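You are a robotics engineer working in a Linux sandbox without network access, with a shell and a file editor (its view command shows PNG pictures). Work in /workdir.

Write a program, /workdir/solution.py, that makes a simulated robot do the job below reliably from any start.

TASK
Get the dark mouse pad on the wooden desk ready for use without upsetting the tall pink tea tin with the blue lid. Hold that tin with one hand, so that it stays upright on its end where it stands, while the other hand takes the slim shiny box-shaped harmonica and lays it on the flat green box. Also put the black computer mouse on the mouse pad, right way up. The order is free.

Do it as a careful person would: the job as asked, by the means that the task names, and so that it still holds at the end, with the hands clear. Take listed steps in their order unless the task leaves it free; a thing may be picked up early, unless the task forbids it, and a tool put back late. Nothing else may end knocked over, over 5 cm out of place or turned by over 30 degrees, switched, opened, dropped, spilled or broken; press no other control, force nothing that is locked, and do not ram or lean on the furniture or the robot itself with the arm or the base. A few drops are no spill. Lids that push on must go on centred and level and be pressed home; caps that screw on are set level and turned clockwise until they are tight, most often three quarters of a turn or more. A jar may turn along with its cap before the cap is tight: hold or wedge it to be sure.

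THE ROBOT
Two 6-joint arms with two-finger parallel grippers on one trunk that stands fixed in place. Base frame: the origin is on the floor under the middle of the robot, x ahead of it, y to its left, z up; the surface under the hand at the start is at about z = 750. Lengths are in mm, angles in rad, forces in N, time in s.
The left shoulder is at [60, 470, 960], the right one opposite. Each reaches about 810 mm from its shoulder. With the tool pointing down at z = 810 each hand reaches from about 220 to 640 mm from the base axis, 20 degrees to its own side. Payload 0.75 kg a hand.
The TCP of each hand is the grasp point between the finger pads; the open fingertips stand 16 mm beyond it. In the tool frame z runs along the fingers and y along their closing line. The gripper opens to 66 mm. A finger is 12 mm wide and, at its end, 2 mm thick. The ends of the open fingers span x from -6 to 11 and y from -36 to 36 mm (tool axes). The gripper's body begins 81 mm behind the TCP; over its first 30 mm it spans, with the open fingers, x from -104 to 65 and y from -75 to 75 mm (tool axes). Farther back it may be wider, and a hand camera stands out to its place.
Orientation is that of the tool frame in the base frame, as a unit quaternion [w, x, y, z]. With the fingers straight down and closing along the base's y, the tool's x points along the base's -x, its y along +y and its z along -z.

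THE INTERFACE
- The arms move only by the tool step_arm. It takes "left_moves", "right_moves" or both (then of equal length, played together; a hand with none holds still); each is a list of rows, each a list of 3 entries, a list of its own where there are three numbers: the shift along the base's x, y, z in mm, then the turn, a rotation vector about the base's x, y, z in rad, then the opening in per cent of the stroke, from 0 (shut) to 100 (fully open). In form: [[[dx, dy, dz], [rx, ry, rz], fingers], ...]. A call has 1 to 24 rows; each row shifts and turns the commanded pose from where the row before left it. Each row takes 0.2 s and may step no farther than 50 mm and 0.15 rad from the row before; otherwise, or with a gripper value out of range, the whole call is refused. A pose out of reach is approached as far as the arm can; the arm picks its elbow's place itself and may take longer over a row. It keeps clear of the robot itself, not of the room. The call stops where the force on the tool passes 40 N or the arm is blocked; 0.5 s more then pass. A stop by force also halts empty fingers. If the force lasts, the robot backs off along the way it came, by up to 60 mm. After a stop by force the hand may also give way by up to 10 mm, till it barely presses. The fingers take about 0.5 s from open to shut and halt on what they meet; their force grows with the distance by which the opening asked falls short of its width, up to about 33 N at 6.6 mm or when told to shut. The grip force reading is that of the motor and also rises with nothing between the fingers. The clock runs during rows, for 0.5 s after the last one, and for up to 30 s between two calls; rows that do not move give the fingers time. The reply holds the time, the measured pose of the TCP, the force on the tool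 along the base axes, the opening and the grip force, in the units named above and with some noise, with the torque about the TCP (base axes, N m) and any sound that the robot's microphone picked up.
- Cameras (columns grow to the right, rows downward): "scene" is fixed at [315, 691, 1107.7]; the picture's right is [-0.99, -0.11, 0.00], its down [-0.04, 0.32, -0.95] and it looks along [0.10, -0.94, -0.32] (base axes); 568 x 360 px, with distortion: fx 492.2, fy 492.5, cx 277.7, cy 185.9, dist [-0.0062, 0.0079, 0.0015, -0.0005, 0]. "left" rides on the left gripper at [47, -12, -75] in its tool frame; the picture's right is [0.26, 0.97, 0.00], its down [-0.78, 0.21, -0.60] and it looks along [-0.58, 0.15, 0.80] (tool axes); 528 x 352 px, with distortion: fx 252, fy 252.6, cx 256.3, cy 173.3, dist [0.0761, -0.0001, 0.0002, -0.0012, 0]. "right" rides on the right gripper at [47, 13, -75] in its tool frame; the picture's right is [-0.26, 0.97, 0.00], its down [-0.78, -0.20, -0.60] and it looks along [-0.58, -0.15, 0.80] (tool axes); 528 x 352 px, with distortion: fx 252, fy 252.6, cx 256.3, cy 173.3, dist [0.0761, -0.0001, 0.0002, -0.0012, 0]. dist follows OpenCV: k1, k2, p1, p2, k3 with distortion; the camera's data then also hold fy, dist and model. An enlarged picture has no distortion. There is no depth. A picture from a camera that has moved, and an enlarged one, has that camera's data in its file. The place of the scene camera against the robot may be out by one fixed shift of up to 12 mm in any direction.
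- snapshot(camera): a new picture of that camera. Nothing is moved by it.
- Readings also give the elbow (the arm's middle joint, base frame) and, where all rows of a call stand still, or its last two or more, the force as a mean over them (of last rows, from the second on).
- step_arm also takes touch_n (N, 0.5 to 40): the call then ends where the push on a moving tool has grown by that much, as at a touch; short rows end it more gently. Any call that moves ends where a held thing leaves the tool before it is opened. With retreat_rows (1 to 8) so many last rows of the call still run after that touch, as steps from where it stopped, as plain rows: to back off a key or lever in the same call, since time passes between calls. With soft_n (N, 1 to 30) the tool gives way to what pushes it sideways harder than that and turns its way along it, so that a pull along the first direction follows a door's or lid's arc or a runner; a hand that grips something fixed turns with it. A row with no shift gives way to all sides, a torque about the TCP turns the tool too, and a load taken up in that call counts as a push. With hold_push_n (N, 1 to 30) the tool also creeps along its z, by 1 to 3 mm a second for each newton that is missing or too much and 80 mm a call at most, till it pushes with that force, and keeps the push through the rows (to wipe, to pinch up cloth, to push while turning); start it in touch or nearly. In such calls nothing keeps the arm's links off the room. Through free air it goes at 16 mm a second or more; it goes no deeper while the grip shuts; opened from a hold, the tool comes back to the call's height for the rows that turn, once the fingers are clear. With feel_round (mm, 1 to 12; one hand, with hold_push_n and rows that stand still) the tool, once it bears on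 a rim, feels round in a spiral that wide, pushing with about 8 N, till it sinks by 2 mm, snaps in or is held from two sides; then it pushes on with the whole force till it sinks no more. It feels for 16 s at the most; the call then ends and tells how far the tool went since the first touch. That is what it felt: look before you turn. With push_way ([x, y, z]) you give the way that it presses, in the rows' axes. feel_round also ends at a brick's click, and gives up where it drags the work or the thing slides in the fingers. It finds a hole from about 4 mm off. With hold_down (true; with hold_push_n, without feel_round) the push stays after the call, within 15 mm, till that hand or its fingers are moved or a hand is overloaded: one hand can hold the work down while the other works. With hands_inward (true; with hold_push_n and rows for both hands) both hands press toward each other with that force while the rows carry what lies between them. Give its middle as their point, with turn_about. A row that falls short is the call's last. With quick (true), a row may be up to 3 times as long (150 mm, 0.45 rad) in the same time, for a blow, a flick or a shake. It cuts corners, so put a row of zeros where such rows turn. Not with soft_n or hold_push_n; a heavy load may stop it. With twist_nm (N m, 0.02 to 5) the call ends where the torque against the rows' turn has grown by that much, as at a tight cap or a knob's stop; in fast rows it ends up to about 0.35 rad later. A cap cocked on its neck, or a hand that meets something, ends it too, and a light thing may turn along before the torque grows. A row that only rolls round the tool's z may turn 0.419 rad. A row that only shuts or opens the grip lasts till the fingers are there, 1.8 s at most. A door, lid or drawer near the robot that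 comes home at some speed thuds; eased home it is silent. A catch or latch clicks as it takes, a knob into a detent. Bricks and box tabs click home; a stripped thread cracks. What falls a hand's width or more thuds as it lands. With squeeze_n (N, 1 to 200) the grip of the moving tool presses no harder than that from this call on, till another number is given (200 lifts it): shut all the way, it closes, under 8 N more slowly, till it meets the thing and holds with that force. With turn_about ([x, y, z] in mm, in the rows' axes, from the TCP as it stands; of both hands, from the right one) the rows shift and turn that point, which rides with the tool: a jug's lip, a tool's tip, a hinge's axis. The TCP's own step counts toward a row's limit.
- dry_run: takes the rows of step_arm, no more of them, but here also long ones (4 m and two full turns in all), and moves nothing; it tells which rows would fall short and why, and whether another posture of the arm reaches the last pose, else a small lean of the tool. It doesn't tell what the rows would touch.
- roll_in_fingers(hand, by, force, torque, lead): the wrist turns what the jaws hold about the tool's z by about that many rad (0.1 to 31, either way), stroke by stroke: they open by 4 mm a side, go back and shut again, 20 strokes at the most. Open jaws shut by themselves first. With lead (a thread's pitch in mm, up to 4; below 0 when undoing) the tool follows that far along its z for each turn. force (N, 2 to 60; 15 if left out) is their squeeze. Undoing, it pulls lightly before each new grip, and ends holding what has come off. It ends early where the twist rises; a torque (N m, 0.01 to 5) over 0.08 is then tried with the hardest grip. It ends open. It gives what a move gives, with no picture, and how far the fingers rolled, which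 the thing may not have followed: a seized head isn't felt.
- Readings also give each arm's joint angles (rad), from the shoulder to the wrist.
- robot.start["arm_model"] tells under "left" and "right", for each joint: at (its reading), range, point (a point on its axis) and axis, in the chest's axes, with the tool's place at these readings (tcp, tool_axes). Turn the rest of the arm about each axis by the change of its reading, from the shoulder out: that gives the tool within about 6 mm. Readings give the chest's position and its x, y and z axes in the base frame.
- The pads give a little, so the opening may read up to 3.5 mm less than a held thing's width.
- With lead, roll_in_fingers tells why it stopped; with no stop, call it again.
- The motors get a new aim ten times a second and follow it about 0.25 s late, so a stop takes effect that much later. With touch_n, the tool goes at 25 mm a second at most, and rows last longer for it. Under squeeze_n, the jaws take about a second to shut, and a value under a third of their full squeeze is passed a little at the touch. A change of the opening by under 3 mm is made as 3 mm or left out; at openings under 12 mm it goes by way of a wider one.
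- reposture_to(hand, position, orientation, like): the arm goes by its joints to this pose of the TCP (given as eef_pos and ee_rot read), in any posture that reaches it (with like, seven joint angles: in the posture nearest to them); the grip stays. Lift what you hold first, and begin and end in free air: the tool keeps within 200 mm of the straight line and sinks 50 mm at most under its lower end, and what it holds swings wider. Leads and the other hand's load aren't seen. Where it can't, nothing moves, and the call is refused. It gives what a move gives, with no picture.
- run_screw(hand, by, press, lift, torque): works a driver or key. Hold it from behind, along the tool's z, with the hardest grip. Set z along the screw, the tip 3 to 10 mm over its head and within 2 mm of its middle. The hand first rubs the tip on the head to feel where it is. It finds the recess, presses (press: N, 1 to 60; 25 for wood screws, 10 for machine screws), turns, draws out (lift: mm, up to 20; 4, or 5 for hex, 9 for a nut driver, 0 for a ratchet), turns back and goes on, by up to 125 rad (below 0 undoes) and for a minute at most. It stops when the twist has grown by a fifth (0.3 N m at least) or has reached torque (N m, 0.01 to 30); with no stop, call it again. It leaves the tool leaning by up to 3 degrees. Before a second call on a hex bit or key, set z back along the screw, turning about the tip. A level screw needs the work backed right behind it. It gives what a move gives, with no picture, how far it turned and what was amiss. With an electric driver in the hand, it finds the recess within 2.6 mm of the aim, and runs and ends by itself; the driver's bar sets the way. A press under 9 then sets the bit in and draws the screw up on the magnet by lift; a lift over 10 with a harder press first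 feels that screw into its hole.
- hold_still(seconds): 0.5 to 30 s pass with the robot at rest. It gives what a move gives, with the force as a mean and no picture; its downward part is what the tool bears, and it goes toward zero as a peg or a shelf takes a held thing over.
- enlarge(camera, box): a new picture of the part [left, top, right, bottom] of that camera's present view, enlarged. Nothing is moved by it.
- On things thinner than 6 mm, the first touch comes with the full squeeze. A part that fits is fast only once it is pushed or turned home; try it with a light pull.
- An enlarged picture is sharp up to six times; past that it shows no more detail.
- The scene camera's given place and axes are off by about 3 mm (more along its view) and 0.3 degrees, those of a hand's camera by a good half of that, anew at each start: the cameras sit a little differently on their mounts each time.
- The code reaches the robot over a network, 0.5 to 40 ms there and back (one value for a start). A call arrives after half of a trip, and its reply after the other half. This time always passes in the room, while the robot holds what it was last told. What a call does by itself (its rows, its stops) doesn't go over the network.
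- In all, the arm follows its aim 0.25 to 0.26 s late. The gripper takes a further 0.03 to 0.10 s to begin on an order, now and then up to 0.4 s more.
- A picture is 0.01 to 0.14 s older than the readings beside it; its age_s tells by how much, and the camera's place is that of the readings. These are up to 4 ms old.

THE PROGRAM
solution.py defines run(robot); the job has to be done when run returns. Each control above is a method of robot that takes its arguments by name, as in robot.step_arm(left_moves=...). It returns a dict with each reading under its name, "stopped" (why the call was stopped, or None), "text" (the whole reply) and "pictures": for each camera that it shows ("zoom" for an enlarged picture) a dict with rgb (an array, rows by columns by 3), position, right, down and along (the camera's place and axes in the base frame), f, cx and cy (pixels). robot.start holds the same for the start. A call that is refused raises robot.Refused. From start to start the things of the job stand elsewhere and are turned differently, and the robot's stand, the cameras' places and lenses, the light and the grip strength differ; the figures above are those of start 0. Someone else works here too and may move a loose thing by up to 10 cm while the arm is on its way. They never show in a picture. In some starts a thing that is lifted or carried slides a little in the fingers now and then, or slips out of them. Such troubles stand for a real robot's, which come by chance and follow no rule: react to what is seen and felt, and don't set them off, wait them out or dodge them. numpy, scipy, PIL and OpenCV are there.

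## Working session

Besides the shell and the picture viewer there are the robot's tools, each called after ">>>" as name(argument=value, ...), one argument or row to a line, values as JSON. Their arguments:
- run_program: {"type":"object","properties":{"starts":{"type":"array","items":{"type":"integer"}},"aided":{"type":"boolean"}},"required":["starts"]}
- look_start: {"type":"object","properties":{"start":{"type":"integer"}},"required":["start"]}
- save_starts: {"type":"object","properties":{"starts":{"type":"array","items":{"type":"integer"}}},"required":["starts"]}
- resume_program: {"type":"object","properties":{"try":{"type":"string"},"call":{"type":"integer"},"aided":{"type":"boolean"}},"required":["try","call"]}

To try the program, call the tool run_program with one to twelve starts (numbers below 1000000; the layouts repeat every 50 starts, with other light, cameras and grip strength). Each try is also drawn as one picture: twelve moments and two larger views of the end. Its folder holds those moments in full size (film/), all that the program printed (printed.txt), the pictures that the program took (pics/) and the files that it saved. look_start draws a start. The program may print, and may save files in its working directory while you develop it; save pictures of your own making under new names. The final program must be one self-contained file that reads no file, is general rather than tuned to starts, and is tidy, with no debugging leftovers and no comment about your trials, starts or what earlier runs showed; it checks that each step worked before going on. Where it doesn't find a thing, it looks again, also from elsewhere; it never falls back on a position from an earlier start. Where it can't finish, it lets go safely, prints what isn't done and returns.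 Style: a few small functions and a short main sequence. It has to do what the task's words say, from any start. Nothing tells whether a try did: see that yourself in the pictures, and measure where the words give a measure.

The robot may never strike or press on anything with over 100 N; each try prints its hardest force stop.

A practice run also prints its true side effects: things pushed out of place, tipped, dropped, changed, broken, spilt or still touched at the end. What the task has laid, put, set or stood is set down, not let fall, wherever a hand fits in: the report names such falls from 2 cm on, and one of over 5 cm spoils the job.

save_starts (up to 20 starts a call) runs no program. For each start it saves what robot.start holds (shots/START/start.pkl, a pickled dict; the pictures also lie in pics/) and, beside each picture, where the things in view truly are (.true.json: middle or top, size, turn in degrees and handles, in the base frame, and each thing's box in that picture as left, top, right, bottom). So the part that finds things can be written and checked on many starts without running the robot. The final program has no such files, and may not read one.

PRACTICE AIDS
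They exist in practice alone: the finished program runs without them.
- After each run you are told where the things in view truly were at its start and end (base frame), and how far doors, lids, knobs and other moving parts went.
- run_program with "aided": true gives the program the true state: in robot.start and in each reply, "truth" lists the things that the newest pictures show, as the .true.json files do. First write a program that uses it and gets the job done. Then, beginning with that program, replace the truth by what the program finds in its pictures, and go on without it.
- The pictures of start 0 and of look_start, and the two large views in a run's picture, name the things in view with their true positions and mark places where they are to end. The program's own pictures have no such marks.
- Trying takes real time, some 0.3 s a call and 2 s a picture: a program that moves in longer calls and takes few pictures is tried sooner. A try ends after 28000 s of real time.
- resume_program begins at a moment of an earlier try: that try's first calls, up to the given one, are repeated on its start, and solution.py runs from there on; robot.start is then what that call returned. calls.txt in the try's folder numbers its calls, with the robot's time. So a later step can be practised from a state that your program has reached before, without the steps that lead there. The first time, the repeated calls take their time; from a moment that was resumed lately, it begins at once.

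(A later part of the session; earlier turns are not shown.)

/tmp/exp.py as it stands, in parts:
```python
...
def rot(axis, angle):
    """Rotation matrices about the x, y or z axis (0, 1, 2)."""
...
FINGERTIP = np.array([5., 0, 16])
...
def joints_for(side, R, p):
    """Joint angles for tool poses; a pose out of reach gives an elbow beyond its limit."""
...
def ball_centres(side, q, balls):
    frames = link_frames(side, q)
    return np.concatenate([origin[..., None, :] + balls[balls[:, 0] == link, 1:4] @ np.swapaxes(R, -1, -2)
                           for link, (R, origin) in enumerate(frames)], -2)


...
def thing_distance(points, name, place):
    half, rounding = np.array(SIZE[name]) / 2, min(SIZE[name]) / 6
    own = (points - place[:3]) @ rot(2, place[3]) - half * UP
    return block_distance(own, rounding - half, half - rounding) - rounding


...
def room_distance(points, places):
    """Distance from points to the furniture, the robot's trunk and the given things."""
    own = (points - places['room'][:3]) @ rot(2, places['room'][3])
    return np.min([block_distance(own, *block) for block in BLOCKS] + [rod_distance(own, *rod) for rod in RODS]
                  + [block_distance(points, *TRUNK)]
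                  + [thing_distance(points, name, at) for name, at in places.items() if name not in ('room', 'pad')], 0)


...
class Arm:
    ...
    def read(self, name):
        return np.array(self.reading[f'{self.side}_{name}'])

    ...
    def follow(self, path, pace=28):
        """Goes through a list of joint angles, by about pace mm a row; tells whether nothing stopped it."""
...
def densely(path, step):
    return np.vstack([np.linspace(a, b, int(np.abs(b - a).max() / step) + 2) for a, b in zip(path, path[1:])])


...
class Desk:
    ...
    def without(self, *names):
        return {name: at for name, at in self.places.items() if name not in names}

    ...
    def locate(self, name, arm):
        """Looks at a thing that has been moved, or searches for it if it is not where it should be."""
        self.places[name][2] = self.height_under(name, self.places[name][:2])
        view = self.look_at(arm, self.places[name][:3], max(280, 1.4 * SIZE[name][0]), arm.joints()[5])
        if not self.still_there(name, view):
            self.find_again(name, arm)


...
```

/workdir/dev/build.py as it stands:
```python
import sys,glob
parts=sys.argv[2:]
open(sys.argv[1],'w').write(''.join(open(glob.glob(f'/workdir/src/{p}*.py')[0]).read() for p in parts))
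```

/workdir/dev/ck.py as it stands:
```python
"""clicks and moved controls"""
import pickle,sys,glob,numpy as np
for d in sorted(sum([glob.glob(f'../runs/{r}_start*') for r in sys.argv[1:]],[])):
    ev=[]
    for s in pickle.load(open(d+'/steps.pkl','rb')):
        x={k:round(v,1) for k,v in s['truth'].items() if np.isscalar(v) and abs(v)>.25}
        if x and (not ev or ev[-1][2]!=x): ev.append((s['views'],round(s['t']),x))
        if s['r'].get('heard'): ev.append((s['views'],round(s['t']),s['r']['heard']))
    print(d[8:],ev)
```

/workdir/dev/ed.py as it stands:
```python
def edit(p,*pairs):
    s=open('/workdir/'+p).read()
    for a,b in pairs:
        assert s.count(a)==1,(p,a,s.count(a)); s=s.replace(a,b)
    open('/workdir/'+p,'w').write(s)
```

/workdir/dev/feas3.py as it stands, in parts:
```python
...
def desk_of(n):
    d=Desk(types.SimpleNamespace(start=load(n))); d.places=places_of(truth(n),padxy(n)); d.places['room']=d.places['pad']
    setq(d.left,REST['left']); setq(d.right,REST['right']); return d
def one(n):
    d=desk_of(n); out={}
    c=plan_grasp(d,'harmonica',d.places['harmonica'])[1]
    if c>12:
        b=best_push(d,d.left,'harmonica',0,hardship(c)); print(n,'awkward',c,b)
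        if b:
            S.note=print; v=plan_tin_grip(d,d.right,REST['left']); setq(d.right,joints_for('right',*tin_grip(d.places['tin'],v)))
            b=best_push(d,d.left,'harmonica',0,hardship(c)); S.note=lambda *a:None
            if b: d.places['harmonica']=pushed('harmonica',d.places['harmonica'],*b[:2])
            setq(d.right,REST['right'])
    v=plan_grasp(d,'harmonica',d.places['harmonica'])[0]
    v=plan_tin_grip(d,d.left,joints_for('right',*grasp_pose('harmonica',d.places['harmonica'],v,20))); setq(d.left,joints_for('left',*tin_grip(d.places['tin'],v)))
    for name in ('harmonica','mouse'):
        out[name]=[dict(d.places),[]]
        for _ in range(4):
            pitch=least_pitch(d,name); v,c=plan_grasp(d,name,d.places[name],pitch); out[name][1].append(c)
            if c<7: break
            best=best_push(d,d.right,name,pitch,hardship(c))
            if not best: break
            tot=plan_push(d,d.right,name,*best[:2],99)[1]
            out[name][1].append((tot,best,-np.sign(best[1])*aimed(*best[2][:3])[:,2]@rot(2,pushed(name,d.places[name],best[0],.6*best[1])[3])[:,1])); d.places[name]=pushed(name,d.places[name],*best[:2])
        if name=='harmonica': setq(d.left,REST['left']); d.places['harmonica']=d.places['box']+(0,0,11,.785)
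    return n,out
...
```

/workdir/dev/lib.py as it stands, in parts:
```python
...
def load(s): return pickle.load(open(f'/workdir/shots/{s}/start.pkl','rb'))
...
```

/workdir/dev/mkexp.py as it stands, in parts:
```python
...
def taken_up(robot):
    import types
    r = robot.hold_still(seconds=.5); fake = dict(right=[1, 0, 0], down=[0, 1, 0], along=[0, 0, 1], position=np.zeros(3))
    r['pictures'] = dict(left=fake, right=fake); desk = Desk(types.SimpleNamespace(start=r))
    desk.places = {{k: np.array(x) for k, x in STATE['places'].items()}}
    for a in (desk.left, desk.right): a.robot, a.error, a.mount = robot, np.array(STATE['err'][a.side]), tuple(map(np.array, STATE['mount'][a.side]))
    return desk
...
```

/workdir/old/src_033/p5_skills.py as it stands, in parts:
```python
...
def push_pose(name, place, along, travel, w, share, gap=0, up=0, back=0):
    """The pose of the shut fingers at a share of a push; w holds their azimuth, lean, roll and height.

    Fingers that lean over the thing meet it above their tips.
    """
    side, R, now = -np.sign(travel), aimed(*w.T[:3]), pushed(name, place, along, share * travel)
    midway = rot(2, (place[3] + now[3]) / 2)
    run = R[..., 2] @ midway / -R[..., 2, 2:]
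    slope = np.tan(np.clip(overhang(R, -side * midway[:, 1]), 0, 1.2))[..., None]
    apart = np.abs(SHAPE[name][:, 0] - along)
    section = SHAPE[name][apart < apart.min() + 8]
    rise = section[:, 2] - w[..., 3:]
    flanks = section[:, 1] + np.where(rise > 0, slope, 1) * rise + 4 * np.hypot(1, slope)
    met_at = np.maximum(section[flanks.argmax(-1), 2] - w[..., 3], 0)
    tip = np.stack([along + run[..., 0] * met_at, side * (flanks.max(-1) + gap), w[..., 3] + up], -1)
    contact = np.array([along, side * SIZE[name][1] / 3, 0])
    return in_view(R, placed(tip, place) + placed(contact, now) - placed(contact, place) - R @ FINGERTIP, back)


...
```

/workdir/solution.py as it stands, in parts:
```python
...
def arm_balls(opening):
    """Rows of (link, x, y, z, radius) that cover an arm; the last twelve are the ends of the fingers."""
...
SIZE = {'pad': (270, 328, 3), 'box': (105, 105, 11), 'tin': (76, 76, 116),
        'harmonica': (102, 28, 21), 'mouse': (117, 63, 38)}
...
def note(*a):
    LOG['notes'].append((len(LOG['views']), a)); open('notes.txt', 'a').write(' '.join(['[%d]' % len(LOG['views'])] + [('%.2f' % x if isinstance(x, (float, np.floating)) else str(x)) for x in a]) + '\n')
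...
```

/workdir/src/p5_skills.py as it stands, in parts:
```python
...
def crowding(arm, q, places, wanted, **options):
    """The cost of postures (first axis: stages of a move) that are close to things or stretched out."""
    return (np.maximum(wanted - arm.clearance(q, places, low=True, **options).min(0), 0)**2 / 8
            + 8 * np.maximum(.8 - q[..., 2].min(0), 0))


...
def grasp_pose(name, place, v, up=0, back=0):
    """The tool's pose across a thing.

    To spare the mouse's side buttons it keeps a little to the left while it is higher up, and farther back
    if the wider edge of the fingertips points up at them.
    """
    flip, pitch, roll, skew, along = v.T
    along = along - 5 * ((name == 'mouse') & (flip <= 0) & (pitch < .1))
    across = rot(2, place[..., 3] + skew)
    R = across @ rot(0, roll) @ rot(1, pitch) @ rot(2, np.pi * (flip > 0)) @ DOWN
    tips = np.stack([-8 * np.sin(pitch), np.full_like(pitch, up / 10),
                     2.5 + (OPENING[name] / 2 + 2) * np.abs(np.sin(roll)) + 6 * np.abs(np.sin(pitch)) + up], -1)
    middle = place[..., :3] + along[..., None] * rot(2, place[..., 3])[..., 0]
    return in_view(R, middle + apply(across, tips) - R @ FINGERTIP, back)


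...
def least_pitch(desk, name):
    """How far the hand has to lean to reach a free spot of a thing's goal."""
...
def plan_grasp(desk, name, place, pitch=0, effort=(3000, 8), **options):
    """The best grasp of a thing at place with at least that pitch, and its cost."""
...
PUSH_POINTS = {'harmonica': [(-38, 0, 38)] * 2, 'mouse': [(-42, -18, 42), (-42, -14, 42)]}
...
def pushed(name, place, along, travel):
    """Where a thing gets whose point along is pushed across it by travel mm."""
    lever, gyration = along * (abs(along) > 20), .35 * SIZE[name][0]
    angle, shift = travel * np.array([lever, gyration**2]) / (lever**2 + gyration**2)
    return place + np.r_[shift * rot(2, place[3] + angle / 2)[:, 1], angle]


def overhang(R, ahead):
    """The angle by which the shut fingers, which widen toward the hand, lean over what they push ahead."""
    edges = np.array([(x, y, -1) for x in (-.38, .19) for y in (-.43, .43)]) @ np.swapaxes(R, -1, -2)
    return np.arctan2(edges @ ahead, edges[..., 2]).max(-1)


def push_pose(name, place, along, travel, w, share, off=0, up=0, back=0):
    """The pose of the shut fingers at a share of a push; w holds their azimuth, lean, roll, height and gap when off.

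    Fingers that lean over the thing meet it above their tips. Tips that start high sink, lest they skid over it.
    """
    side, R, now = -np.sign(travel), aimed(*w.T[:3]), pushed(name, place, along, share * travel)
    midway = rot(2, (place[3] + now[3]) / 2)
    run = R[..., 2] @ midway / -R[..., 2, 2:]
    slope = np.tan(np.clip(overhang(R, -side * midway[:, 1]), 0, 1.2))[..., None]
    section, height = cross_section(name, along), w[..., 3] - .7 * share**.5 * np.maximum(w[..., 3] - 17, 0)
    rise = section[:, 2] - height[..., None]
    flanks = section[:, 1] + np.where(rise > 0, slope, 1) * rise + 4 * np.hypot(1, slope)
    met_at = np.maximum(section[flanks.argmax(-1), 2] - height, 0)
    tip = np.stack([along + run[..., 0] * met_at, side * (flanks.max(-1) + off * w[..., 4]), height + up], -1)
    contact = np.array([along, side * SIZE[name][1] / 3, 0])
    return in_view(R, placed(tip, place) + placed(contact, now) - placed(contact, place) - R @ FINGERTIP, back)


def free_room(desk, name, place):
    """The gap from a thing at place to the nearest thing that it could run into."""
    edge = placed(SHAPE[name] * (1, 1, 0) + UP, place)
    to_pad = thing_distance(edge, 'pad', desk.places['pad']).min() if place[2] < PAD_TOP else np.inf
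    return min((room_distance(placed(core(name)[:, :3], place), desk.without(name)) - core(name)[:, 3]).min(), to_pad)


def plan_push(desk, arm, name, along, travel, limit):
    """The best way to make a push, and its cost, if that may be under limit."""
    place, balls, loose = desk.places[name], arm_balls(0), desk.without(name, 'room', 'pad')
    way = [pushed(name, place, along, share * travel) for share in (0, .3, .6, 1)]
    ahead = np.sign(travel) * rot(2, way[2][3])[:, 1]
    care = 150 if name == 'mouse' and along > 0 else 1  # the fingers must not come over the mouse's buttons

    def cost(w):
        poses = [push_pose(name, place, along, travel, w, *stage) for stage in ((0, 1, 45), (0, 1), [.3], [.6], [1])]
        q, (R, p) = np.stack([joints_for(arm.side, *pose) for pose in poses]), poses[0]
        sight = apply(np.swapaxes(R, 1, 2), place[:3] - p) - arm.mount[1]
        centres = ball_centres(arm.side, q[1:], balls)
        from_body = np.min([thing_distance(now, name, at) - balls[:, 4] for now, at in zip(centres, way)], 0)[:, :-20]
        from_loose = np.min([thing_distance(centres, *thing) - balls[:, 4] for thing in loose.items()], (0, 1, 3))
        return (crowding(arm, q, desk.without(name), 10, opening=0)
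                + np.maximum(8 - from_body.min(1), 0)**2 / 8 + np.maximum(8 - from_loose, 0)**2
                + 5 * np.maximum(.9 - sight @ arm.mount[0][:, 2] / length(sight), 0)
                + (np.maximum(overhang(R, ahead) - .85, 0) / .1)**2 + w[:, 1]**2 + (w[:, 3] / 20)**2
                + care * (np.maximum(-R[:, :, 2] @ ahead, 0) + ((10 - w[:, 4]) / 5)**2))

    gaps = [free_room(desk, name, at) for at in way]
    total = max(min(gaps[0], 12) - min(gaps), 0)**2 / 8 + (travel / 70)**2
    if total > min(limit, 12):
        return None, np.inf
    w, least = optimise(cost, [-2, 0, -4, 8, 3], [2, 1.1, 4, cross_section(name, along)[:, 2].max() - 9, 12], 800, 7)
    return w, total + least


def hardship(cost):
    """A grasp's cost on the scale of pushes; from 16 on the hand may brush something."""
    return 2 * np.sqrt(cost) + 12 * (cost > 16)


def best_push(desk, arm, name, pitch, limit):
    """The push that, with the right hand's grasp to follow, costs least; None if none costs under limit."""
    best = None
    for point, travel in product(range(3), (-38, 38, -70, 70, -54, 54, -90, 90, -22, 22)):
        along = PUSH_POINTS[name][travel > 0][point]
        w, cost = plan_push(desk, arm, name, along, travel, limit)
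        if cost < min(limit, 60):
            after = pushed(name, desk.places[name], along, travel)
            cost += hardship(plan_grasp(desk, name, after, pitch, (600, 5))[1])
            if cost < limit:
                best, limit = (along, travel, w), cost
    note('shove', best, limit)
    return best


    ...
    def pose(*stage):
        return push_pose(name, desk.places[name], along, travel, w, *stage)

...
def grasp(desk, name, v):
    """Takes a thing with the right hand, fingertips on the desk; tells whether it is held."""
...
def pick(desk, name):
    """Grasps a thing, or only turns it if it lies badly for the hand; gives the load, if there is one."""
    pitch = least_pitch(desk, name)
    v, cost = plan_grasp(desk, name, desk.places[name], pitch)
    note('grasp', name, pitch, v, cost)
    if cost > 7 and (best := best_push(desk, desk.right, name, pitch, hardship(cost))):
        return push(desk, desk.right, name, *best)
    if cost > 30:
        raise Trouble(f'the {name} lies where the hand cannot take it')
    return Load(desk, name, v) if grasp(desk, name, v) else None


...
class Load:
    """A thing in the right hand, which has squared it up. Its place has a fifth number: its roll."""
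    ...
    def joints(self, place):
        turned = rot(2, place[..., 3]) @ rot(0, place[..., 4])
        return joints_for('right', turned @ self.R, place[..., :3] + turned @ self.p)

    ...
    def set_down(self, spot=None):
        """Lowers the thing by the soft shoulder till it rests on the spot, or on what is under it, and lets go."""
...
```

>>> run_program(
  starts=[48,46,34,11],
  aided=true,
)

```text
start 48: the program ran to its end; ended at 614 s after 179 calls; force stops 0; side effects: none; picture: runs/039_start48/film.png
truly, at the start (base frame, mm): tea tin middle [485.0, 201.0, 809.0], turned -36.0 degrees; harmonica middle [507.0, 25.0, 763.0], turned -103.0 degrees; green string box middle [444.0, -114.0, 755.0], turned -23.0 degrees; wireless mouse middle [596.0, -124.0, 769.0], turned 10.0 degrees; mouse pad top [555.0, 141.0, 753.0], turned -90.0 degrees; foam windscreen middle [344.0, 342.0, 981.0], turned 136.0 degrees; microphone middle [337.0, 337.0, 949.0], turned to -0.0 degrees (shut -25.0, open 25.0); microphone mute button middle [307.0, 325.0, 925.0], slid to -0.0 (shut 0.0, open 2.0); toy robot middle [414.0, -229.0, 820.0], turned -140.0 degrees; computer glass door middle [543.0, -206.0, 958.0], turned to 0.0 degrees (shut 0.0, open 42.0); microphone plug middle [319.0, 323.0, 866.0], turned -90.0 degrees; lid middle [485.0, 201.0, 860.0], turned -36.0 degrees; green string box flap middle [444.0, -115.0, 761.0], turned to -0.0 degrees (shut 0.0, open 150.0); boom head middle [389.0, 397.0, 903.0], turned to -0.0 degrees (shut -45.0, open 12.0); mouse forward button middle [565.0, -114.0, 769.0], slid to -0.0 (shut 0.0, open 1.0); mouse back button middle [567.0, -130.0, 769.0], slid to -0.0 (shut 0.0, open 1.0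)
truly, at the end (base frame, mm): tea tin middle [483.0, 195.0, 809.0], turned -36.0 degrees; harmonica middle [445.0, -114.0, 772.0], turned 108.0 degrees; green string box middle [444.0, -114.0, 755.0], turned -22.0 degrees; wireless mouse middle [585.0, -151.0, 769.0], turned -56.0 degrees; mouse pad top [554.0, 139.0, 753.0], turned -90.0 degrees; foam windscreen middle [344.0, 342.0, 981.0], turned 136.0 degrees; microphone middle [337.0, 337.0, 949.0], turned to -0.0 degrees (shut -25.0, open 25.0); boom head middle [389.0, 397.0, 903.0], turned to -0.0 degrees (shut -45.0, open 12.0); microphone cable middle [345.0, 346.0, 868.0]; microphone plug middle [319.0, 323.0, 866.0], turned -90.0 degrees; boom upper arm middle [518.0, 530.0, 965.0], turned to 0.0 degrees (shut -12.0, open 45.0); upper case fan middle [455.0, -408.0, 986.0], turned to 0.0 degrees (shut 0.0, open 360.0); boom upper link middle [533.0, 546.0, 945.0], turned to 0.0 degrees (shut -12.0, open 45.0); toy robot middle [414.0, -229.0, 820.0], turned -140.0 degrees; lower case fan middle [455.0, -408.0, 864.0], turned to 0.0 degrees (shut 0.0, open 360.0); computer glass door middle [543.0, -206.0, 958.0], turned to 0.0 degrees (shut 0.0, open 42.0)
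truly, parts that move: microphone turns from -25 (shut) to 25 (open) degrees: -0 at the start, -0 to -0 on the way, -0 at the end; microphone mute button slides from 0 (shut) to 2 (open) mm: -0 at the start, -0 to -0 on the way, -0 at the end; computer glass door turns from 0 (shut) to 42 (open) degrees: 0 at the start, 0 to 0 on the way, 0 at the end; green string box flap turns from 0 (shut) to 150 (open) degrees: -0 at the start, -0 to -0 on the way, -0 at the end; boom head turns from -45 (shut) to 12 (open) degrees: -0 at the start, -0 to -0 on the way, -0 at the end; mouse forward button slides from 0 (shut) to 1 (open) mm: -0 at the start, -0 to -0 on the way, -0 at the end; mouse back button slides from 0 (shut) to 1 (open) mm: -0 at the start, -0 to -0 on the way, -0 at the end; forward arrow key slides from 0 (shut) to 4 (open) mm: -0 at the start, -0 to -0 on the way, -0 at the end
Not done: move mouse, because the mouse lies where the hand cannot take it

start 46: the program ran to its end; ended at 636 s after 202 calls; force stops 0; side effects: none; picture: runs/039_start46/film.png
truly, at the start (base frame, mm): tea tin middle [588.0, 194.0, 809.0], turned 172.0 degrees; harmonica middle [477.0, 23.0, 763.0], turned 97.0 degrees; green string box middle [402.0, -116.0, 755.0], turned -31.0 degrees; wireless mouse middle [608.0, -111.0, 769.0], turned 3.0 degrees; mouse pad top [555.0, 141.0, 753.0], turned -90.0 degrees; mobile phone middle [386.0, 780.0, 754.0], turned -78.0 degrees; computer glass door middle [542.0, -207.0, 958.0], turned to 0.0 degrees (shut 0.0, open 42.0); orange usb stick middle [374.0, 855.0, 754.0], turned -71.0 degrees; toy robot middle [413.0, -231.0, 820.0], turned -140.0 degrees; boom upper arm middle [518.0, 530.0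, 965.0], turned to 0.0 degrees (shut -12.0, open 45.0); boom upper link middle [533.0, 546.0, 945.0], turned to 0.0 degrees (shut -12.0, open 45.0); string winder head middle [495.0, 814.0, 757.0], turned to 0.0 degrees (shut 0.0, open 360.0); furry clip microphone middle [567.0, 580.0, 1009.0], turned -90.0 degrees; upper case fan middle [455.0, -410.0, 986.0], turned to 0.0 degrees (shut 0.0, open 360.0); guitar tuner middle [430.0, 920.0, 758.0], turned -98.0 degrees; green string box flap middle [402.0, -117.0, 761.0], turned to -0.0 degrees (shut 0.0, open 150.0)
truly, at the end (base frame, mm): tea tin middle [594.0, 193.0, 809.0], turned 171.0 degrees; harmonica middle [404.0, -116.0, 772.0], turned -76.0 degrees; green string box middle [402.0, -116.0, 755.0], turned -31.0 degrees; wireless mouse middle [533.0, 81.0, 772.0], turned -48.0 degrees; mouse pad top [557.0, 141.0, 753.0], turned -90.0 degrees; foam windscreen middle [344.0, 342.0, 981.0], turned 136.0 degrees; microphone middle [337.0, 337.0, 949.0], turned to -0.0 degrees (shut -25.0, open 25.0); boom head middle [389.0, 397.0, 903.0], turned to -0.0 degrees (shut -45.0, open 12.0); microphone cable middle [345.0, 346.0, 868.0]; microphone plug middle [319.0, 323.0, 866.0], turned -90.0 degrees; boom upper arm middle [518.0, 530.0, 965.0], turned to 0.0 degrees (shut -12.0, open 45.0); upper case fan middle [455.0, -410.0, 986.0], turned to 0.0 degrees (shut 0.0, open 360.0); boom upper link middle [533.0, 546.0, 945.0], turned to 0.0 degrees (shut -12.0, open 45.0); furry clip microphone middle [567.0, 580.0, 1009.0], turned -90.0 degrees; toy robot middle [413.0, -231.0, 820.0], turned -140.0 degrees; lower case fan middle [455.0, -410.0, 864.0], turned to 0.0 degrees (shut 0.0, open 360.0)
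truly, parts that move: computer glass door turns from 0 (shut) to 42 (open) degrees: 0 at the start, 0 to 0 on the way, 0 at the end; boom upper arm turns from -12 (shut) to 45 (open) degrees: 0 at the start, 0 to 0 on the way, 0 at the end; boom upper link turns from -12 (shut) to 45 (open) degrees: 0 at the start, 0 to 0 on the way, 0 at the end; string winder head turns from 0 (shut) to 360 (open) degrees: 0 at the start, 0 to 0 on the way, 0 at the end; upper case fan turns from 0 (shut) to 360 (open) degrees: 0 at the start, 0 to 0 on the way, 0 at the end; green string box flap turns from 0 (shut) to 150 (open) degrees: -0 at the start, -0 to -0 on the way, -0 at the end; control key slides from 0 (shut) to 4 (open) mm: -0 at the start, -0 to -0 on the way, -0 at the end; boom elbow turns from -35 (shut) to 15 (open) degrees: -0 at the start, -0 to -0 on the way, -0 at the end

start 34: the program ran to its end; ended at 716 s after 255 calls; force stops 0; side effects: none; picture: runs/039_start34/film.png
truly, at the start (base frame, mm): tea tin middle [569.0, 217.0, 809.0], turned -109.0 degrees; harmonica middle [446.0, 116.0, 763.0], turned 24.0 degrees; green string box middle [391.0, -112.0, 755.0], turned 145.0 degrees; wireless mouse middle [565.0, -114.0, 769.0], turned 172.0 degrees; mouse pad top [505.0, 141.0, 753.0], turned -90.0 degrees; computer glass door middle [492.0, -207.0, 958.0], turned to 0.0 degrees (shut 0.0, open 42.0); toy robot middle [363.0, -231.0, 820.0], turned -140.0 degrees; foam windscreen middle [294.0, 342.0, 981.0], turned 136.0 degrees; microphone middle [287.0, 337.0, 949.0], turned to -0.0 degrees (shut -25.0, open 25.0); green string box flap middle [391.0, -111.0, 761.0], turned to -0.0 degrees (shut 0.0, open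 150.0); microphone mute button middle [257.0, 325.0, 925.0], slid to -0.0 (shut 0.0, open 2.0); microphone plug middle [269.0, 323.0, 866.0], turned -90.0 degrees; microphone cable middle [295.0, 346.0, 868.0]; second mouse button middle [545.0, -142.0, 773.0], slid to -0.0 (shut 0.0, open 1.0); boom head middle [339.0, 397.0, 903.0], turned to -0.0 degrees (shut -45.0, open 12.0); scroll wheel middle [561.0, -146.0, 772.0], turned to 0.0 degrees (shut 0.0, open 360.0)
truly, at the end (base frame, mm): tea tin middle [588.0, 208.0, 809.0], turned -108.0 degrees; harmonica middle [394.0, -110.0, 772.0], turned -81.0 degrees; green string box middle [391.0, -112.0, 755.0], turned 145.0 degrees; wireless mouse middle [473.0, 91.0, 772.0], turned -67.0 degrees; mouse pad top [512.0, 139.0, 753.0], turned -91.0 degrees; foam windscreen middle [294.0, 342.0, 981.0], turned 136.0 degrees; microphone middle [287.0, 337.0, 949.0], turned to -0.0 degrees (shut -25.0, open 25.0); boom head middle [339.0, 397.0, 903.0], turned to -0.0 degrees (shut -45.0, open 12.0); boom upper arm middle [468.0, 530.0, 965.0], turned to 0.0 degrees (shut -12.0, open 45.0); microphone cable middle [295.0, 346.0, 868.0]; upper case fan middle [405.0, -410.0, 986.0], turned to 0.0 degrees (shut 0.0, open 360.0); microphone plug middle [269.0, 323.0, 866.0], turned -90.0 degrees; boom upper link middle [483.0, 546.0, 945.0], turned to 0.0 degrees (shut -12.0, open 45.0); furry clip microphone middle [517.0, 580.0, 1009.0], turned -90.0 degrees; lower case fan middle [405.0, -410.0, 864.0], turned to 0.0 degrees (shut 0.0, open 360.0); toy robot middle [363.0, -231.0, 820.0], turned -140.0 degrees
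truly, parts that move: computer glass door turns from 0 (shut) to 42 (open) degrees: 0 at the start, 0 to 0 on the way, 0 at the end; microphone turns from -25 (shut) to 25 (open) degrees: -0 at the start, -0 to -0 on the way, -0 at the end; green string box flap turns from 0 (shut) to 150 (open) degrees: -0 at the start, -0 to -0 on the way, -0 at the end; microphone mute button slides from 0 (shut) to 2 (open) mm: -0 at the start, -0 to -0 on the way, -0 at the end; second mouse button slides from 0 (shut) to 1 (open) mm: -0 at the start, -0 to -0 on the way, -0 at the end; boom head turns from -45 (shut) to 12 (open) degrees: -0 at the start, -0 to -0 on the way, -0 at the end; scroll wheel turns from 0 (shut) to 360 (open) degrees: 0 at the start, 0 to 0 on the way, 0 at the end; forward arrow key slides from 0 (shut) to 4 (open) mm: -0 at the start, -0 to -0 on the way, -0 at the end

start 11: the program ran to its end; ended at 493 s after 166 calls; force stops 3, the hardest at 40 N; side effects: none; picture: runs/039_start11/film.png
truly, at the start (base frame, mm): tea tin middle [489.0, 169.0, 809.0], turned -37.0 degrees; harmonica middle [544.0, 80.0, 763.0], turned -170.0 degrees; green string box middle [317.0, -184.0, 755.0], turned -178.0 degrees; wireless mouse middle [556.0, -145.0, 769.0], turned 4.0 degrees; mouse pad top [505.0, 91.0, 753.0], turned -90.0 degrees; computer glass door middle [492.0, -257.0, 958.0], turned to 0.0 degrees (shut 0.0, open 42.0); foam windscreen middle [294.0, 292.0, 981.0], turned 136.0 degrees; microphone middle [287.0, 287.0, 949.0], turned to -0.0 degrees (shut -25.0, open 25.0); toy robot middle [363.0, -281.0, 820.0], turned -140.0 degrees; microphone plug middle [269.0, 273.0, 866.0], turned -90.0 degrees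; lid middle [489.0, 169.0, 860.0], turned -37.0 degrees; microphone cable middle [295.0, 296.0, 868.0]; green string box flap middle [317.0, -183.0, 761.0], turned to -0.0 degrees (shut 0.0, open 150.0); boom head middle [339.0, 347.0, 903.0], turned to -0.0 degrees (shut -45.0, open 12.0); mouse forward button middle [526.0, -132.0, 769.0], slid to -0.0 (shut 0.0, open 1.0); mouse back button middle [527.0, -148.0, 769.0], slid to -0.0 (shut 0.0, open 1.0)
truly, at the end (base frame, mm): tea tin middle [497.0, 163.0, 809.0], turned -37.0 degrees; harmonica middle [316.0, -187.0, 772.0], turned 47.0 degrees; green string box middle [317.0, -184.0, 755.0], turned -178.0 degrees; wireless mouse middle [485.0, 36.0, 772.0], turned 103.0 degrees; mouse pad top [508.0, 89.0, 753.0], turned -90.0 degrees; foam windscreen middle [294.0, 292.0, 981.0], turned 136.0 degrees; boom head middle [339.0, 347.0, 903.0], turned to -0.0 degrees (shut -45.0, open 12.0); microphone middle [287.0, 287.0, 949.0], turned to -0.0 degrees (shut -25.0, open 25.0); boom upper arm middle [468.0, 480.0, 965.0], turned to 0.0 degrees (shut -12.0, open 45.0); boom upper link middle [483.0, 496.0, 945.0], turned to 0.0 degrees (shut -12.0, open 45.0); microphone cable middle [295.0, 296.0, 868.0]; upper case fan middle [405.0, -460.0, 986.0], turned to 0.0 degrees (shut 0.0, open 360.0); microphone plug middle [269.0, 273.0, 866.0], turned -90.0 degrees; toy robot middle [363.0, -281.0, 820.0], turned -140.0 degrees; computer glass door middle [492.0, -257.0, 958.0], turned to 0.0 degrees (shut 0.0, open 42.0); lower case fan middle [405.0, -460.0, 864.0], turned to 0.0 degrees (shut 0.0, open 360.0)
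truly, parts that move: computer glass door turns from 0 (shut) to 42 (open) degrees: 0 at the start, 0 to 0 on the way, 0 at the end; microphone turns from -25 (shut) to 25 (open) degrees: -0 at the start, -0 to -0 on the way, -0 at the end; green string box flap turns from 0 (shut) to 150 (open) degrees: -0 at the start, -0 to -0 on the way, -0 at the end; boom head turns from -45 (shut) to 12 (open) degrees: -0 at the start, -0 to -0 on the way, -0 at the end; mouse forward button slides from 0 (shut) to 1 (open) mm: -0 at the start, -0 to -0 on the way, -0 at the end; mouse back button slides from 0 (shut) to 1 (open) mm: -0 at the start, -0 to -0 on the way, -0 at the end; forward arrow key slides from 0 (shut) to 4 (open) mm: -0 at the start, -0 to -0 on the way, -0 at the end; end key slides from 0 (shut) to 4 (open) mm: -0 at the start, -0 to -0 on the way, -0 at the end
```

```bash
cd /workdir/dev; export OMP_NUM_THREADS=1 OPENBLAS_NUM_THREADS=1; python pe.py 039; python ck.py 039; for n in 48 34 11; do echo == $n; grep "shove\|grasp mouse\|STOP\|search mouse\|held\|tin after" ../runs/039_start$n/notes.txt | cut -c1-210; done
```

```text
039_start11 mou  -14   90 lean 0.82 oh  0.97 h 28.9 z 31.4 30.9 cost 12.84 turn -0.38 of  0.00 shift  68 of  90 []
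039_start11 mou  -42  -70 lean 0.51 oh  0.10 h  8.0 z  8.6  4.3 cost  4.07 turn  0.76 of  0.85 shift  41 of  34 []
039_start34 mou  -42  -70 lean 0.98 oh  1.16 h 20.9 z 20.3 26.4 cost 34.96 turn  0.47 of  0.85 shift  31 of  34 []
039_start34 mou  -42  -38 lean 0.70 oh  0.88 h 20.5 z 21.9 19.1 cost  5.45 turn  0.30 of  0.46 shift  18 of  19 []
039_start34 mou  -42  -22 lean 0.67 oh  0.87 h 12.8 z 14.4 14.6 cost  4.09 turn  0.17 of  0.27 shift   9 of  11 []
039_start46 mou  -14   90 lean 0.88 oh  1.06 h 28.7 z 29.1 32.3 cost 63.53 turn -0.36 of  0.00 shift  56 of  90 []
039_start46 mou  -42   54 lean 0.72 oh  0.92 h 20.3 z 19.2 25.8 cost 33.77 turn -0.19 of -0.66 shift  26 of  26 []
039_start46 mou   42  -90 lean 0.66 oh  0.12 h 10.1 z 11.0 12.1 cost  7.24 turn -0.97 of -1.10 shift  52 of  44 []
039_start46 mou  -42   22 lean 0.60 oh  0.91 h 20.9 z 20.6 18.3 cost  5.07 turn -0.13 of -0.27 shift  18 of  11 []
039_start48 mou  -14   54 lean 0.91 oh  1.04 h 29.0 z 29.3 30.8 cost 67.25 turn -0.26 of  0.00 shift  24 of  54 []
039_start11 []
039_start34 [(41, 682, {'mouse back button': 0.3})]
039_start46 []
039_start48 []
== 48
[11] search mouse [ 594.54 -125.67  750.      1.75] [0.79, 0.69]
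[12] held [ 0.5   1.76 -2.81] [ 6.8  2.7 13. ] 52.1 8.7
[15] tin after [499.96 215.79 864.66] [ 0.1  0.3 11.1] 51.6 7.6
[16] grasp mouse 0.73 [  0.7   -0.1   -0.15   0.02 -12.74] 1096.98
[16] shove (-14, 54, array([-0.35,  0.91, -0.09, 29.  ,  7.52])) 67.25
[21] search mouse [ 570.5  -128.56  750.      1.49] [0.81, 0.67]
[21] grasp mouse 0.74 [ -0.51   0.11  -0.15   0.02 -12.99] 621.82
[21] shove (-14, 22, array([-0.57,  0.81, -0.27, 28.87,  6.69])) 58.73
[26] search mouse [ 564.7  -130.28  750.      1.46] [0.81, 0.68]
[26] grasp mouse 0.69 [ -0.52   0.14  -0.15   0.02 -12.99] 507.21
[26] shove (-14, 22, array([-0.58,  0.78, -0.28, 28.87,  6.04])) 54.39
[31] search mouse [ 557.11 -128.76  750.      1.35] [0.82, 0.63]
[31] grasp mouse 0.64 [ -0.62   0.13  -0.15  -0.   -12.99] 399.95
[31] shove (42, -70, array([-0.33,  0.65,  3.75, 11.08, 10.02])) 51.69
[33] grasp mouse 0.70 [  0.48  -0.37  -0.15  -0.02 -12.42] 476.79
[33] shove None 55.67
== 34
[11] search mouse [ 563.75 -115.46  750.      4.58] [0.6, 0.7]
[12] held [3.1  0.01 1.16] [-14.4   7.7   9.5] 53.8 7.1
[13] STOP right 159.70 stopped in row 10 (right hand): the held thing left the tool; the commanded pose is now the measured [-1.2 -2.8  0. ] [ 1.09  1.01  0.97 -0.6   0.65 -2.03]
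[16] STOP right 207.00 stopped in row 5 (right hand): the held thing left the tool; the commanded pose is now the measured  [-0.7 -1.2  0.6] [ 1.09  1.02  0.93 -0.57  0.71 -2.1 ]
[19] STOP right 260.80 stopped in row 23 (right hand): the held thing left the tool; the commanded pose is now the measured [-1.7 -4.4 -0.2] [ 1.12  0.96  1.   -0.66  0.98  1.39]
[24] tin after [564.37 224.15 865.28] [-1.2  0.6 12.3] 52.3 6.6
[27] grasp mouse 0.62 [ -0.01   0.28   0.02  -0.02 -12.62] 1197.75
[27] shove (-42, -70, array([-0.2 ,  0.98,  0.07, 20.9 ,  8.41])) 34.96
[32] search mouse [ 536.88 -131.07  750.      5.05] [0.76, 0.59]
[32] grasp mouse 0.61 [  0.4   -0.15   0.02   0.02 -12.64] 639.69
[32] shove (-42, -38, array([-0.37,  0.7 , -0.29, 20.5 ,  8.59])) 5.45
[35] grasp mouse 0.56 [  0.53  -0.68   0.02   0.02 -12.59] 1.35
[36] STOP right 558.90 stopped in row 11 (right hand): the held thing left the tool; the commanded pose is now the measured [ -9.9 -12.4  -0.6] [ 0.87  1.07  0.82 -0.66  1.43 -1.2 ]
[38] grasp mouse 0.55 [  0.98  -0.52   0.02   0.02 -12.46] 71.79
[38] shove (-42, -22, array([-0.44,  0.67, -1.41, 12.81,  9.63])) 4.09
[40] grasp mouse 0.54 [  0.58  -0.69   0.     0.   -12.98] 1.33
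== 11
[11] search mouse [ 558.59 -147.63  750.      1.64] [0.76, 0.66]
[12] held [ 1.19 -0.21  0.51] [-2.9  3.4 11.6] 49.8 6.7
[13] STOP right 176.20 stopped in row 4 (right hand): the force on the tool passed its limit at 40 N (the readings are from [-18.1 -22.6   3.2] [ 0.91  1.14  0.76 -0.46  0.53 -2.28]
[15] tin after [477.53 182.03 868.83] [-2.5  0.7 15.4] 48.0 5.7
[16] grasp mouse 0.30 [ -0.62   0.29  -0.15   0.02 -12.33] 189.83
[16] shove (-14, 90, array([-0.38,  0.82, -0.14, 28.94,  5.74])) 12.84
[21] search mouse [ 490.64 -147.37  750.      1.26] [0.8, 0.68, 0.66, 0.61, 0.42]
[21] grasp mouse 0.31 [ -0.28   0.27  -0.15   0.02 -13.  ] 19.80
[21] shove (-42, -70, array([-0.74,  0.51,  1.91,  8.  ,  9.92])) 4.07
[23] grasp mouse 0.34 [ -0.41   0.61  -0.1    0.02 -12.48] 3.51
[24] STOP right 432.70 stopped in row 3 (right hand): the force on the tool passed its limit at 40 N (the readings are from [-23.3 -23.8   2.1] [ 0.81  1.13  0.67 -0.61  1.48 -1.11]
[24] STOP right 434.50 stopped in row 7 (right hand): the force on the tool passed its limit at 40 N (the readings are from [-17.1 -18.5   0.9] [ 0.82  1.13  0.71 -0.62  1.43 -1.15]
```

```bash
cd /workdir/dev; export OMP_NUM_THREADS=1 OPENBLAS_NUM_THREADS=1; python pe.py 024 025 026 027 028 029 030 031 032 033 034 035 036 037 2>&1 | grep har | cut -c1-150; cd ..; cp -r src old/src_039; python - <<'E'
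import sys; sys.path.insert(0,'dev')
from ed import edit
edit('src/p5_skills.py',
("""    lever, gyration = along * (abs(along) > 20), .35 * SIZE[name][0]
    angle, shift = travel * np.array([lever, gyration**2]) / (lever**2 + gyration**2)
""","""    gyration = .4 * SIZE[name][0]
    angle, shift = travel * np.array([along, gyration**2]) / (along**2 + gyration**2)
"""),
("""    rise = section[:, 2] - height[..., None]
""","""    rise = section[:, 2] - w[..., 3:4]
"""),
("""section[flanks.argmax(-1), 2] - height, 0)""","""section[flanks.argmax(-1), 2] - w[..., 3], 0)"""),
("""def plan_push(desk, arm, name, along, travel, limit):""","""def plan_push(desk, arm, name, place, along, travel, limit):"""),
("""    place, balls, loose = desk.places[name], arm_balls(0), desk""","""    balls, loose = arm_balls(0), desk"""),
("""    \"\"\"The push that, with the right hand's grasp to follow, costs least; None if none costs under limit.\"\"\"
    best = None
    for point, travel in product(range(3), (-38, 38, -70, 70, -54, 54, -90, 90, -22, 22)):
        along = PUSH_POINTS[name][travel > 0][point]
        w, cost = plan_push(desk, arm, name, along, travel, limit)
        if cost < min(limit, 60):
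            after = pushed(name, desk.places[name], along, travel)
            cost += hardship(plan_grasp(desk, name, after, pitch, (600, 5))[1])
            if cost < limit:
                best, limit = (along, travel, w), cost
    note('shove', best, limit)
    return best
""","""    \"\"\"The first of one or two pushes that, with the right hand's grasp to follow, cost least and under limit.\"\"\"
    def search(place, limit, more):
        best = None
        for point, travel in product(range(3), (-38, 38, -70, 70, -54, 54, -90, 90, -22, 22, -115, 115)):
            along = PUSH_POINTS[name][travel > 0][point]
            after = pushed(name, place, along, travel)
            rest = hardship(plan_grasp(desk, name, after, pitch, (600, 5))[1])
            w, cost = plan_push(desk, arm, name, place, along, travel, limit if more else limit - rest)
            if cost < min(limit, 60):
                cost += search(after, min(rest, limit - cost), False)[1] if more else rest
                if cost < limit - .1:
                    best, limit = (along, travel, w), cost
        return best, limit

    best, total = search(desk.places[name], limit, False)
    if total > 30:
        best, total = search(desk.places[name], limit, True)
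    note('shove', best, total)
    return best
"""),
("""best_push(desk, desk.right, name, pitch, hardship(cost))):""","""best_push(desk, desk.right, name, pitch, hardship(cost) + 20 * (cost > 30))):"""))
edit('dev/feas3.py',("plan_push(d,d.right,name,*best[:2],99)","plan_push(d,d.right,name,d.places[name],*best[:2],99)"),
("best=best_push(d,d.right,name,pitch,hardship(c))","t0=time.time(); best=best_push(d,d.right,name,pitch,hardship(c)+20*(c>30)); print(n,'%.0fs'%(time.time()-t0),flush=True)"))
E
python dev/build.py solution.py p1 p2 p3 p4 p5 x0; cd dev;  time timeout 570 python feas3.py 48 46
```

```text
030_start27 har    0   22 lean 0.66 oh -0.16 h 10.4 z  9.2 10.5 cost 10.40 turn -0.14 of  0.00 shift  14 of  22 []
030_start29 har   38   54 lean 0.57 oh  0.07 h 11.7 z 12.1  8.2 cost  4.31 turn  0.67 of  0.75 shift  35 of  25 []
031_start79 har   38   54 lean 0.59 oh -0.05 h 11.5 z 10.3 11.8 cost  4.40 turn  0.61 of  0.75 shift  34 of  25 []
037_start27 har    0   22 lean 0.66 oh -0.14 h 10.9 z 12.3 10.4 cost 12.20 turn -0.08 of  0.00 shift  19 of  22 []
46 269s
48 294s
46 24s
real	9m30.014s
user	0m0.248s
sys	0m0.038s
```

```bash
cd /workdir/dev; export OMP_NUM_THREADS=1 OPENBLAS_NUM_THREADS=1; pkill -f feas3; cat > p2.py <<'E'
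import sys; sys.path.insert(0,'/workdir')
from feas3 import *
S.note=print
def go(n,place=None):
    d=desk_of(n); d.places['harmonica']=d.places['box']+(0,0,11,.785); name='mouse'
    if place is not None: d.places[name]=np.array(place,float)
    for _ in range(4):
        t=time.time(); pitch=least_pitch(d,name); v,c=plan_grasp(d,name,d.places[name],pitch); print(n,d.places[name],'grasp %.0f'%c,flush=True)
        if c<7: break
        b=best_push(d,d.right,name,pitch,hardship(c)+20*(c>30)); print('   %.0fs'%(time.time()-t))
        if not b: break
        d.places[name]=pushed(name,d.places[name],*b[:2])
for a in sys.argv[1:]:
    a=eval(a); go(*a) if isinstance(a,tuple) else go(a)
E
time timeout 575 python p2.py 48 46
```

```text
48 [ 596.   -124.    750.      1.75] grasp 1150
shove (-14, 54, array([-0.39,  0.79, -0.09, 28.73,  4.01])) 74.39928661882927
   295s
48 [ 546.44 -124.8   750.      1.43] grasp 376
real	9m35.007s
user	8m56.654s
sys	0m38.152s
```

```bash
cd /workdir/dev; export OMP_NUM_THREADS=1 OPENBLAS_NUM_THREADS=1; cat > pc.py <<'E'
import sys; sys.path.insert(0,'/workdir')
from feas3 import *
def parts(d,name,along,travel,w):
    arm=d.right; place=d.places[name]; body=arm_balls(0)[:-20]; w=w[None]
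    way=[pushed(name,place,along,s*travel) for s in (0,.3,.6,1)]; ahead=np.sign(travel)*rot(2,way[2][3])[:,1]
    poses=[push_pose(name,place,along,travel,w,*st) for st in ((0,1,45),(0,1),(.3,),(.6,),(1,))]
    q,(R,p)=np.stack([joints_for('right',*x) for x in poses]),poses[0]
    B=arm_balls(0); C=ball_centres('right',q,B)[:,0]
    room=(room_distance(C,{'room':d.places['room']})-B[:,4]); th=np.min([thing_distance(C,k,d.places[k]) for k in ('box','harmonica') if k in d.places],0)-B[:,4]
    return 'room',room.min(1).round(),B[room.min(0).argmin(),0],'things',th.min(1).round(),'q3 %.2f'%q[...,2].min(),'oh %.2f'%overhang(R,ahead)[0]
n,place,opts=eval(sys.argv[1])
d=desk_of(n); d.places['harmonica']=d.places['box']+(0,0,11,.785); name='mouse'
if place: d.places[name]=np.r_[place[:2],750,place[2]]
pitch=least_pitch(d,name); print('pitch',pitch)
for along,travel in opts:
    t=time.time(); w,c=plan_push(d,d.right,name,d.places[name],along,travel,99); t1=time.time()
    after=pushed(name,d.places[name],along,travel); v,g=plan_grasp(d,name,after,pitch,(600,5)); t2=time.time()
    print('  ',along,travel,'free',np.round([free_room(d,name,pushed(name,d.places[name],along,s*travel)) for s in (0,.3,.6,1)]),'%.0f'%c,w,*(parts(d,name,along,travel,w) if w is not None else []),'->',after[[0,1,3]],'%.0f'%g,'(%.1f %.1f s)'%(t1-t,t2-t1))
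E
python pc.py "48,(559,-126,1.52),[(-42,-70),(-42,-90),(-42,-103),(-42,-115),(-42,70),(42,-70)]"; python pc.py "48,(546,-125,1.43),[(-42,-70),(-42,-90),(-42,-103),(-42,-115),(-42,70),(42,-70)]"; python pc.py "48,None,[(-42,-54),(-42,-70),(-42,-90),(-14,22),(-14,38),(-14,54),(-6,38),(0,38)]"
```

```text
pitch 0.7457600949885056
   -42 -70 free [18. 18. 23. 17.] 3 [-0.61  0.79  2.16 19.04 10.79] room [18. 18. 14. 15. 10.] 1.0 things [50. 10. 13. 12. 15.] q3 0.80 oh 0.03 -> [ 595.79 -113.77    2.26] 3106 (1.2 0.4 s)
   -42 -90 free [18. 19. 27.  5.] 13 [-0.47  0.81  2.11 18.82  5.57] room [10. 10.  5.  9.  5.] 1.0 things [50. 10. 15.  9. 24.] q3 0.81 oh 0.07 -> [ 604.37 -105.35    2.48] 859 (1.2 0.4 s)
   -42 -103 free [18. 20. 23. -1.] inf None -> [609.17 -98.84   2.61] 132 (0.0 0.4 s)
   -42 -115 free [18. 21. 18. -6.] inf None -> [612.97 -92.17   2.74] 44 (0.0 0.4 s)
   -42 70 free [ 18.  13.   2. -19.] inf None -> [ 523.64 -110.1     0.78] 295 (0.0 0.4 s)
   42 -70 free [18. 17. 14.  9.] 4 [-0.18  0.68  0.38 16.25 10.13] room [54. 54. 40. 27.  8.] 1.0 things [41.  8. 22. 18. 20.] q3 0.82 oh -0.12 -> [ 594.36 -141.9     0.78] 636 (1.2 0.4 s)
pitch 0.7457600949885056
   -42 -70 free [ 9. 14. 19. 26.] 2 [-0.64  0.74  2.18 17.55  9.26] room [21. 21. 14. 13. 10.] 1.0 things [48. 10. 17. 19. 16.] q3 0.90 oh 0.03 -> [ 583.74 -116.12    2.17] 709 (1.4 0.4 s)
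   -42 -90 free [ 9. 16. 22. 18.] 4 [-0.56  0.79  2.19 20.67  5.92] room [18. 18. 11. 12. 11.] 4.0 things [49. 10. 15. 14. 19.] q3 0.80 oh 0.01 -> [ 593.04 -108.51    2.39] 665 (1.4 0.4 s)
   -42 -103 free [ 9. 17. 24. 10.] 5 [-0.5   0.77  2.12 18.47 11.39] room [16. 16.  7. 11.  7.] 1.0 things [47.  8. 19. 15. 28.] q3 0.74 oh 0.10 -> [ 598.41 -102.46    2.52] 133 (1.3 0.5 s)
   -42 -115 free [ 9. 17. 26.  4.] 18 [-0.39  0.79  2.12 21.    5.44] room [9. 9. 1. 7. 7.] 4.0 things [49. 10. 19. 14. 22.] q3 0.76 oh 0.09 -> [602.79 -96.16   2.65] 38 (1.3 0.5 s)
   -42 70 free [  9.   3. -12. -24.] inf None -> [ 512.21 -105.99    0.69] 162 (0.0 0.4 s)
   42 -70 free [ 9. 17. 15.  9.] 6 [-0.28  0.55  2.02 17.    9.88] room [58. 58. 40. 27.  8.] 1.0 things [38.  7. 21. 27. 27.] q3 0.69 oh -0.16 -> [ 579.79 -144.01    0.69] 595 (1.3 0.5 s)
pitch 0.7457600949885056
   -42 -54 free [19. 17.  5. -8.] inf None -> [ 622.78 -110.69    2.32] 5738 (0.0 0.5 s)
   -42 -70 free [ 19.  13.  -1. -15.] inf None -> [ 629.13 -103.86    2.49] 4518 (0.0 0.4 s)
   -42 -90 free [ 19.   9.  -8. -18.] inf None -> [635.61 -93.73   2.7 ] 1204 (0.0 0.4 s)
   -14 22 free [19. 18. 18. 17.] 26 [-0.35  0.86 -0.16 29.    8.89] room [-2. -0.  2.  4.  7.] 1.0 things [69. 35. 21. 16.  8.] q3 0.73 oh 1.03 -> [ 575.93 -126.22    1.62] 713 (1.3 0.5 s)
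   -14 38 free [19. 18. 17. 17.] 26 [-0.4   0.8  -0.04 29.    3.03] room [ 0. -1.  2.  5. 10.] 1.0 things [71. 35. 22. 14.  8.] q3 0.67 oh 0.99 -> [ 561.19 -126.2     1.52] 488 (1.3 0.5 s)
   -14 54 free [19. 17. 17.  9.] 28 [-0.38  0.8  -0.05 29.    3.  ] room [-1. -0.  3.  9. 10.] 1.0 things [70. 34. 18. 10.  7.] q3 0.71 oh 1.02 -> [ 546.44 -124.8     1.43] 359 (1.3 0.5 s)
   -6 38 free [19. 18. 16. 15.] 33 [-0.32  0.78  0.04 26.4   5.11] room [-2. -4. -0.  3. 10.] 1.0 things [72. 36. 22. 15.  9.] q3 0.67 oh 0.98 -> [ 558.9  -128.6     1.64] 428 (1.3 0.5 s)
   0 38 free [19. 17. 16. 13.] 17 [-0.31  0.79 -0.09 28.28  3.13] room [ 2.  2.  5.  9. 16.] 1.0 things [72. 33. 22. 15.  8.] q3 0.71 oh 0.95 -> [ 558.58 -130.6     1.75] 373 (1.4 0.5 s)
```

```bash
cd /workdir; cp -r src old/src_040; python - <<'E'
import sys; sys.path.insert(0,'dev')
from ed import edit
edit('src/p5_skills.py',
("""    along = along - 5 * ((name == 'mouse') & (flip <= 0) & (pitch < .1))
""","""    along = along - 5 * ((name == 'mouse') & (flip <= 0) & (pitch < .1) & (along < 0))
"""))
E
cat > src/w8_front.py <<'E'

def run(robot):
    desk = taken_up(robot); arm = desk.right; name = 'mouse'
    def T():
        m = [t for t in arm.reading['truth'] if t['name'] == 'wireless mouse']
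        return np.array([*m[0]['centre'], m[0]['yaw'], m[0]['tilt']]) if m else np.zeros(5)
    def B(): return ''.join('%s=%.1f' % (t['name'].replace('mouse', '').replace('button', '').strip(), t['now']) for t in arm.reading['truth'] if abs(t.get('now', 0)) > .05 and 'mouse' in t['name']) + ('!' if arm.reading.get('heard') else '')
    goal = np.array([560., -85, 782, 2.75, 0])
    for flip, pitch, along in TRIALS:
        v = np.array([flip, pitch, 0, 0, along])
        c = crowding(arm, np.stack([joints_for('right', *grasp_pose('mouse', desk.places['mouse'], v, *a)) for a in ((0, 0), (25, 45))])[:, None], desk.without('mouse'), 12)[0]
        if c > 16: print('SKIP', v, c); continue
        if grasp(desk, 'mouse', v):
            (R, p), t = arm.pose(), T(); M = rot(2, np.radians(t[3] + 90)); tip = (p + R @ FINGERTIP - np.r_[t[:2], 750]) @ M
            out = ['%.1f %s' % (arm.read('grip_width'), B())]; load = Load(desk, 'mouse', v); now = load.place()
            goal[3] += np.round((now[3] - goal[3]) / (2 * np.pi)) * 2 * np.pi
            for d in (now + (0, 0, 32, 0, 0), goal + (-15, 25, 15, .2, 0), goal + (25, 10, 0, -.1, 0), goal + (25, 0, 0, 0, 0)):
                arm.follow(load.joints(densely([load.place(), d], 4)), 8 if len(out) == 1 else 18); out.append('%.1f z%.0f t%.0f %s' % (arm.read('grip_width'), T()[2], T()[4], B()))
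            print(v, tip.round(), ' | '.join(out))
            load.set_down(); print('   ', T(), desk.places['mouse'], B())
        else: print('MISS', v, arm.read('grip_width'))
        desk.locate('mouse', arm)
def holds(arm, name): return 40 < arm.read('grip_width') < 65
TRIALS = [(1, .75, 36), (-1, .75, 36), (1, .75, 28), (-1, .75, 28), (1, .6, 32), (-1, .9, 32)]
E
grep -n snapshot runs/037_start46/calls.txt | sed -n '27,28p'; python dev/mkexp.py 037_start46 27 src/w8_front.py
```

```text
144:144 460.8 s snapshot
146:146 466.2 s snapshot
```

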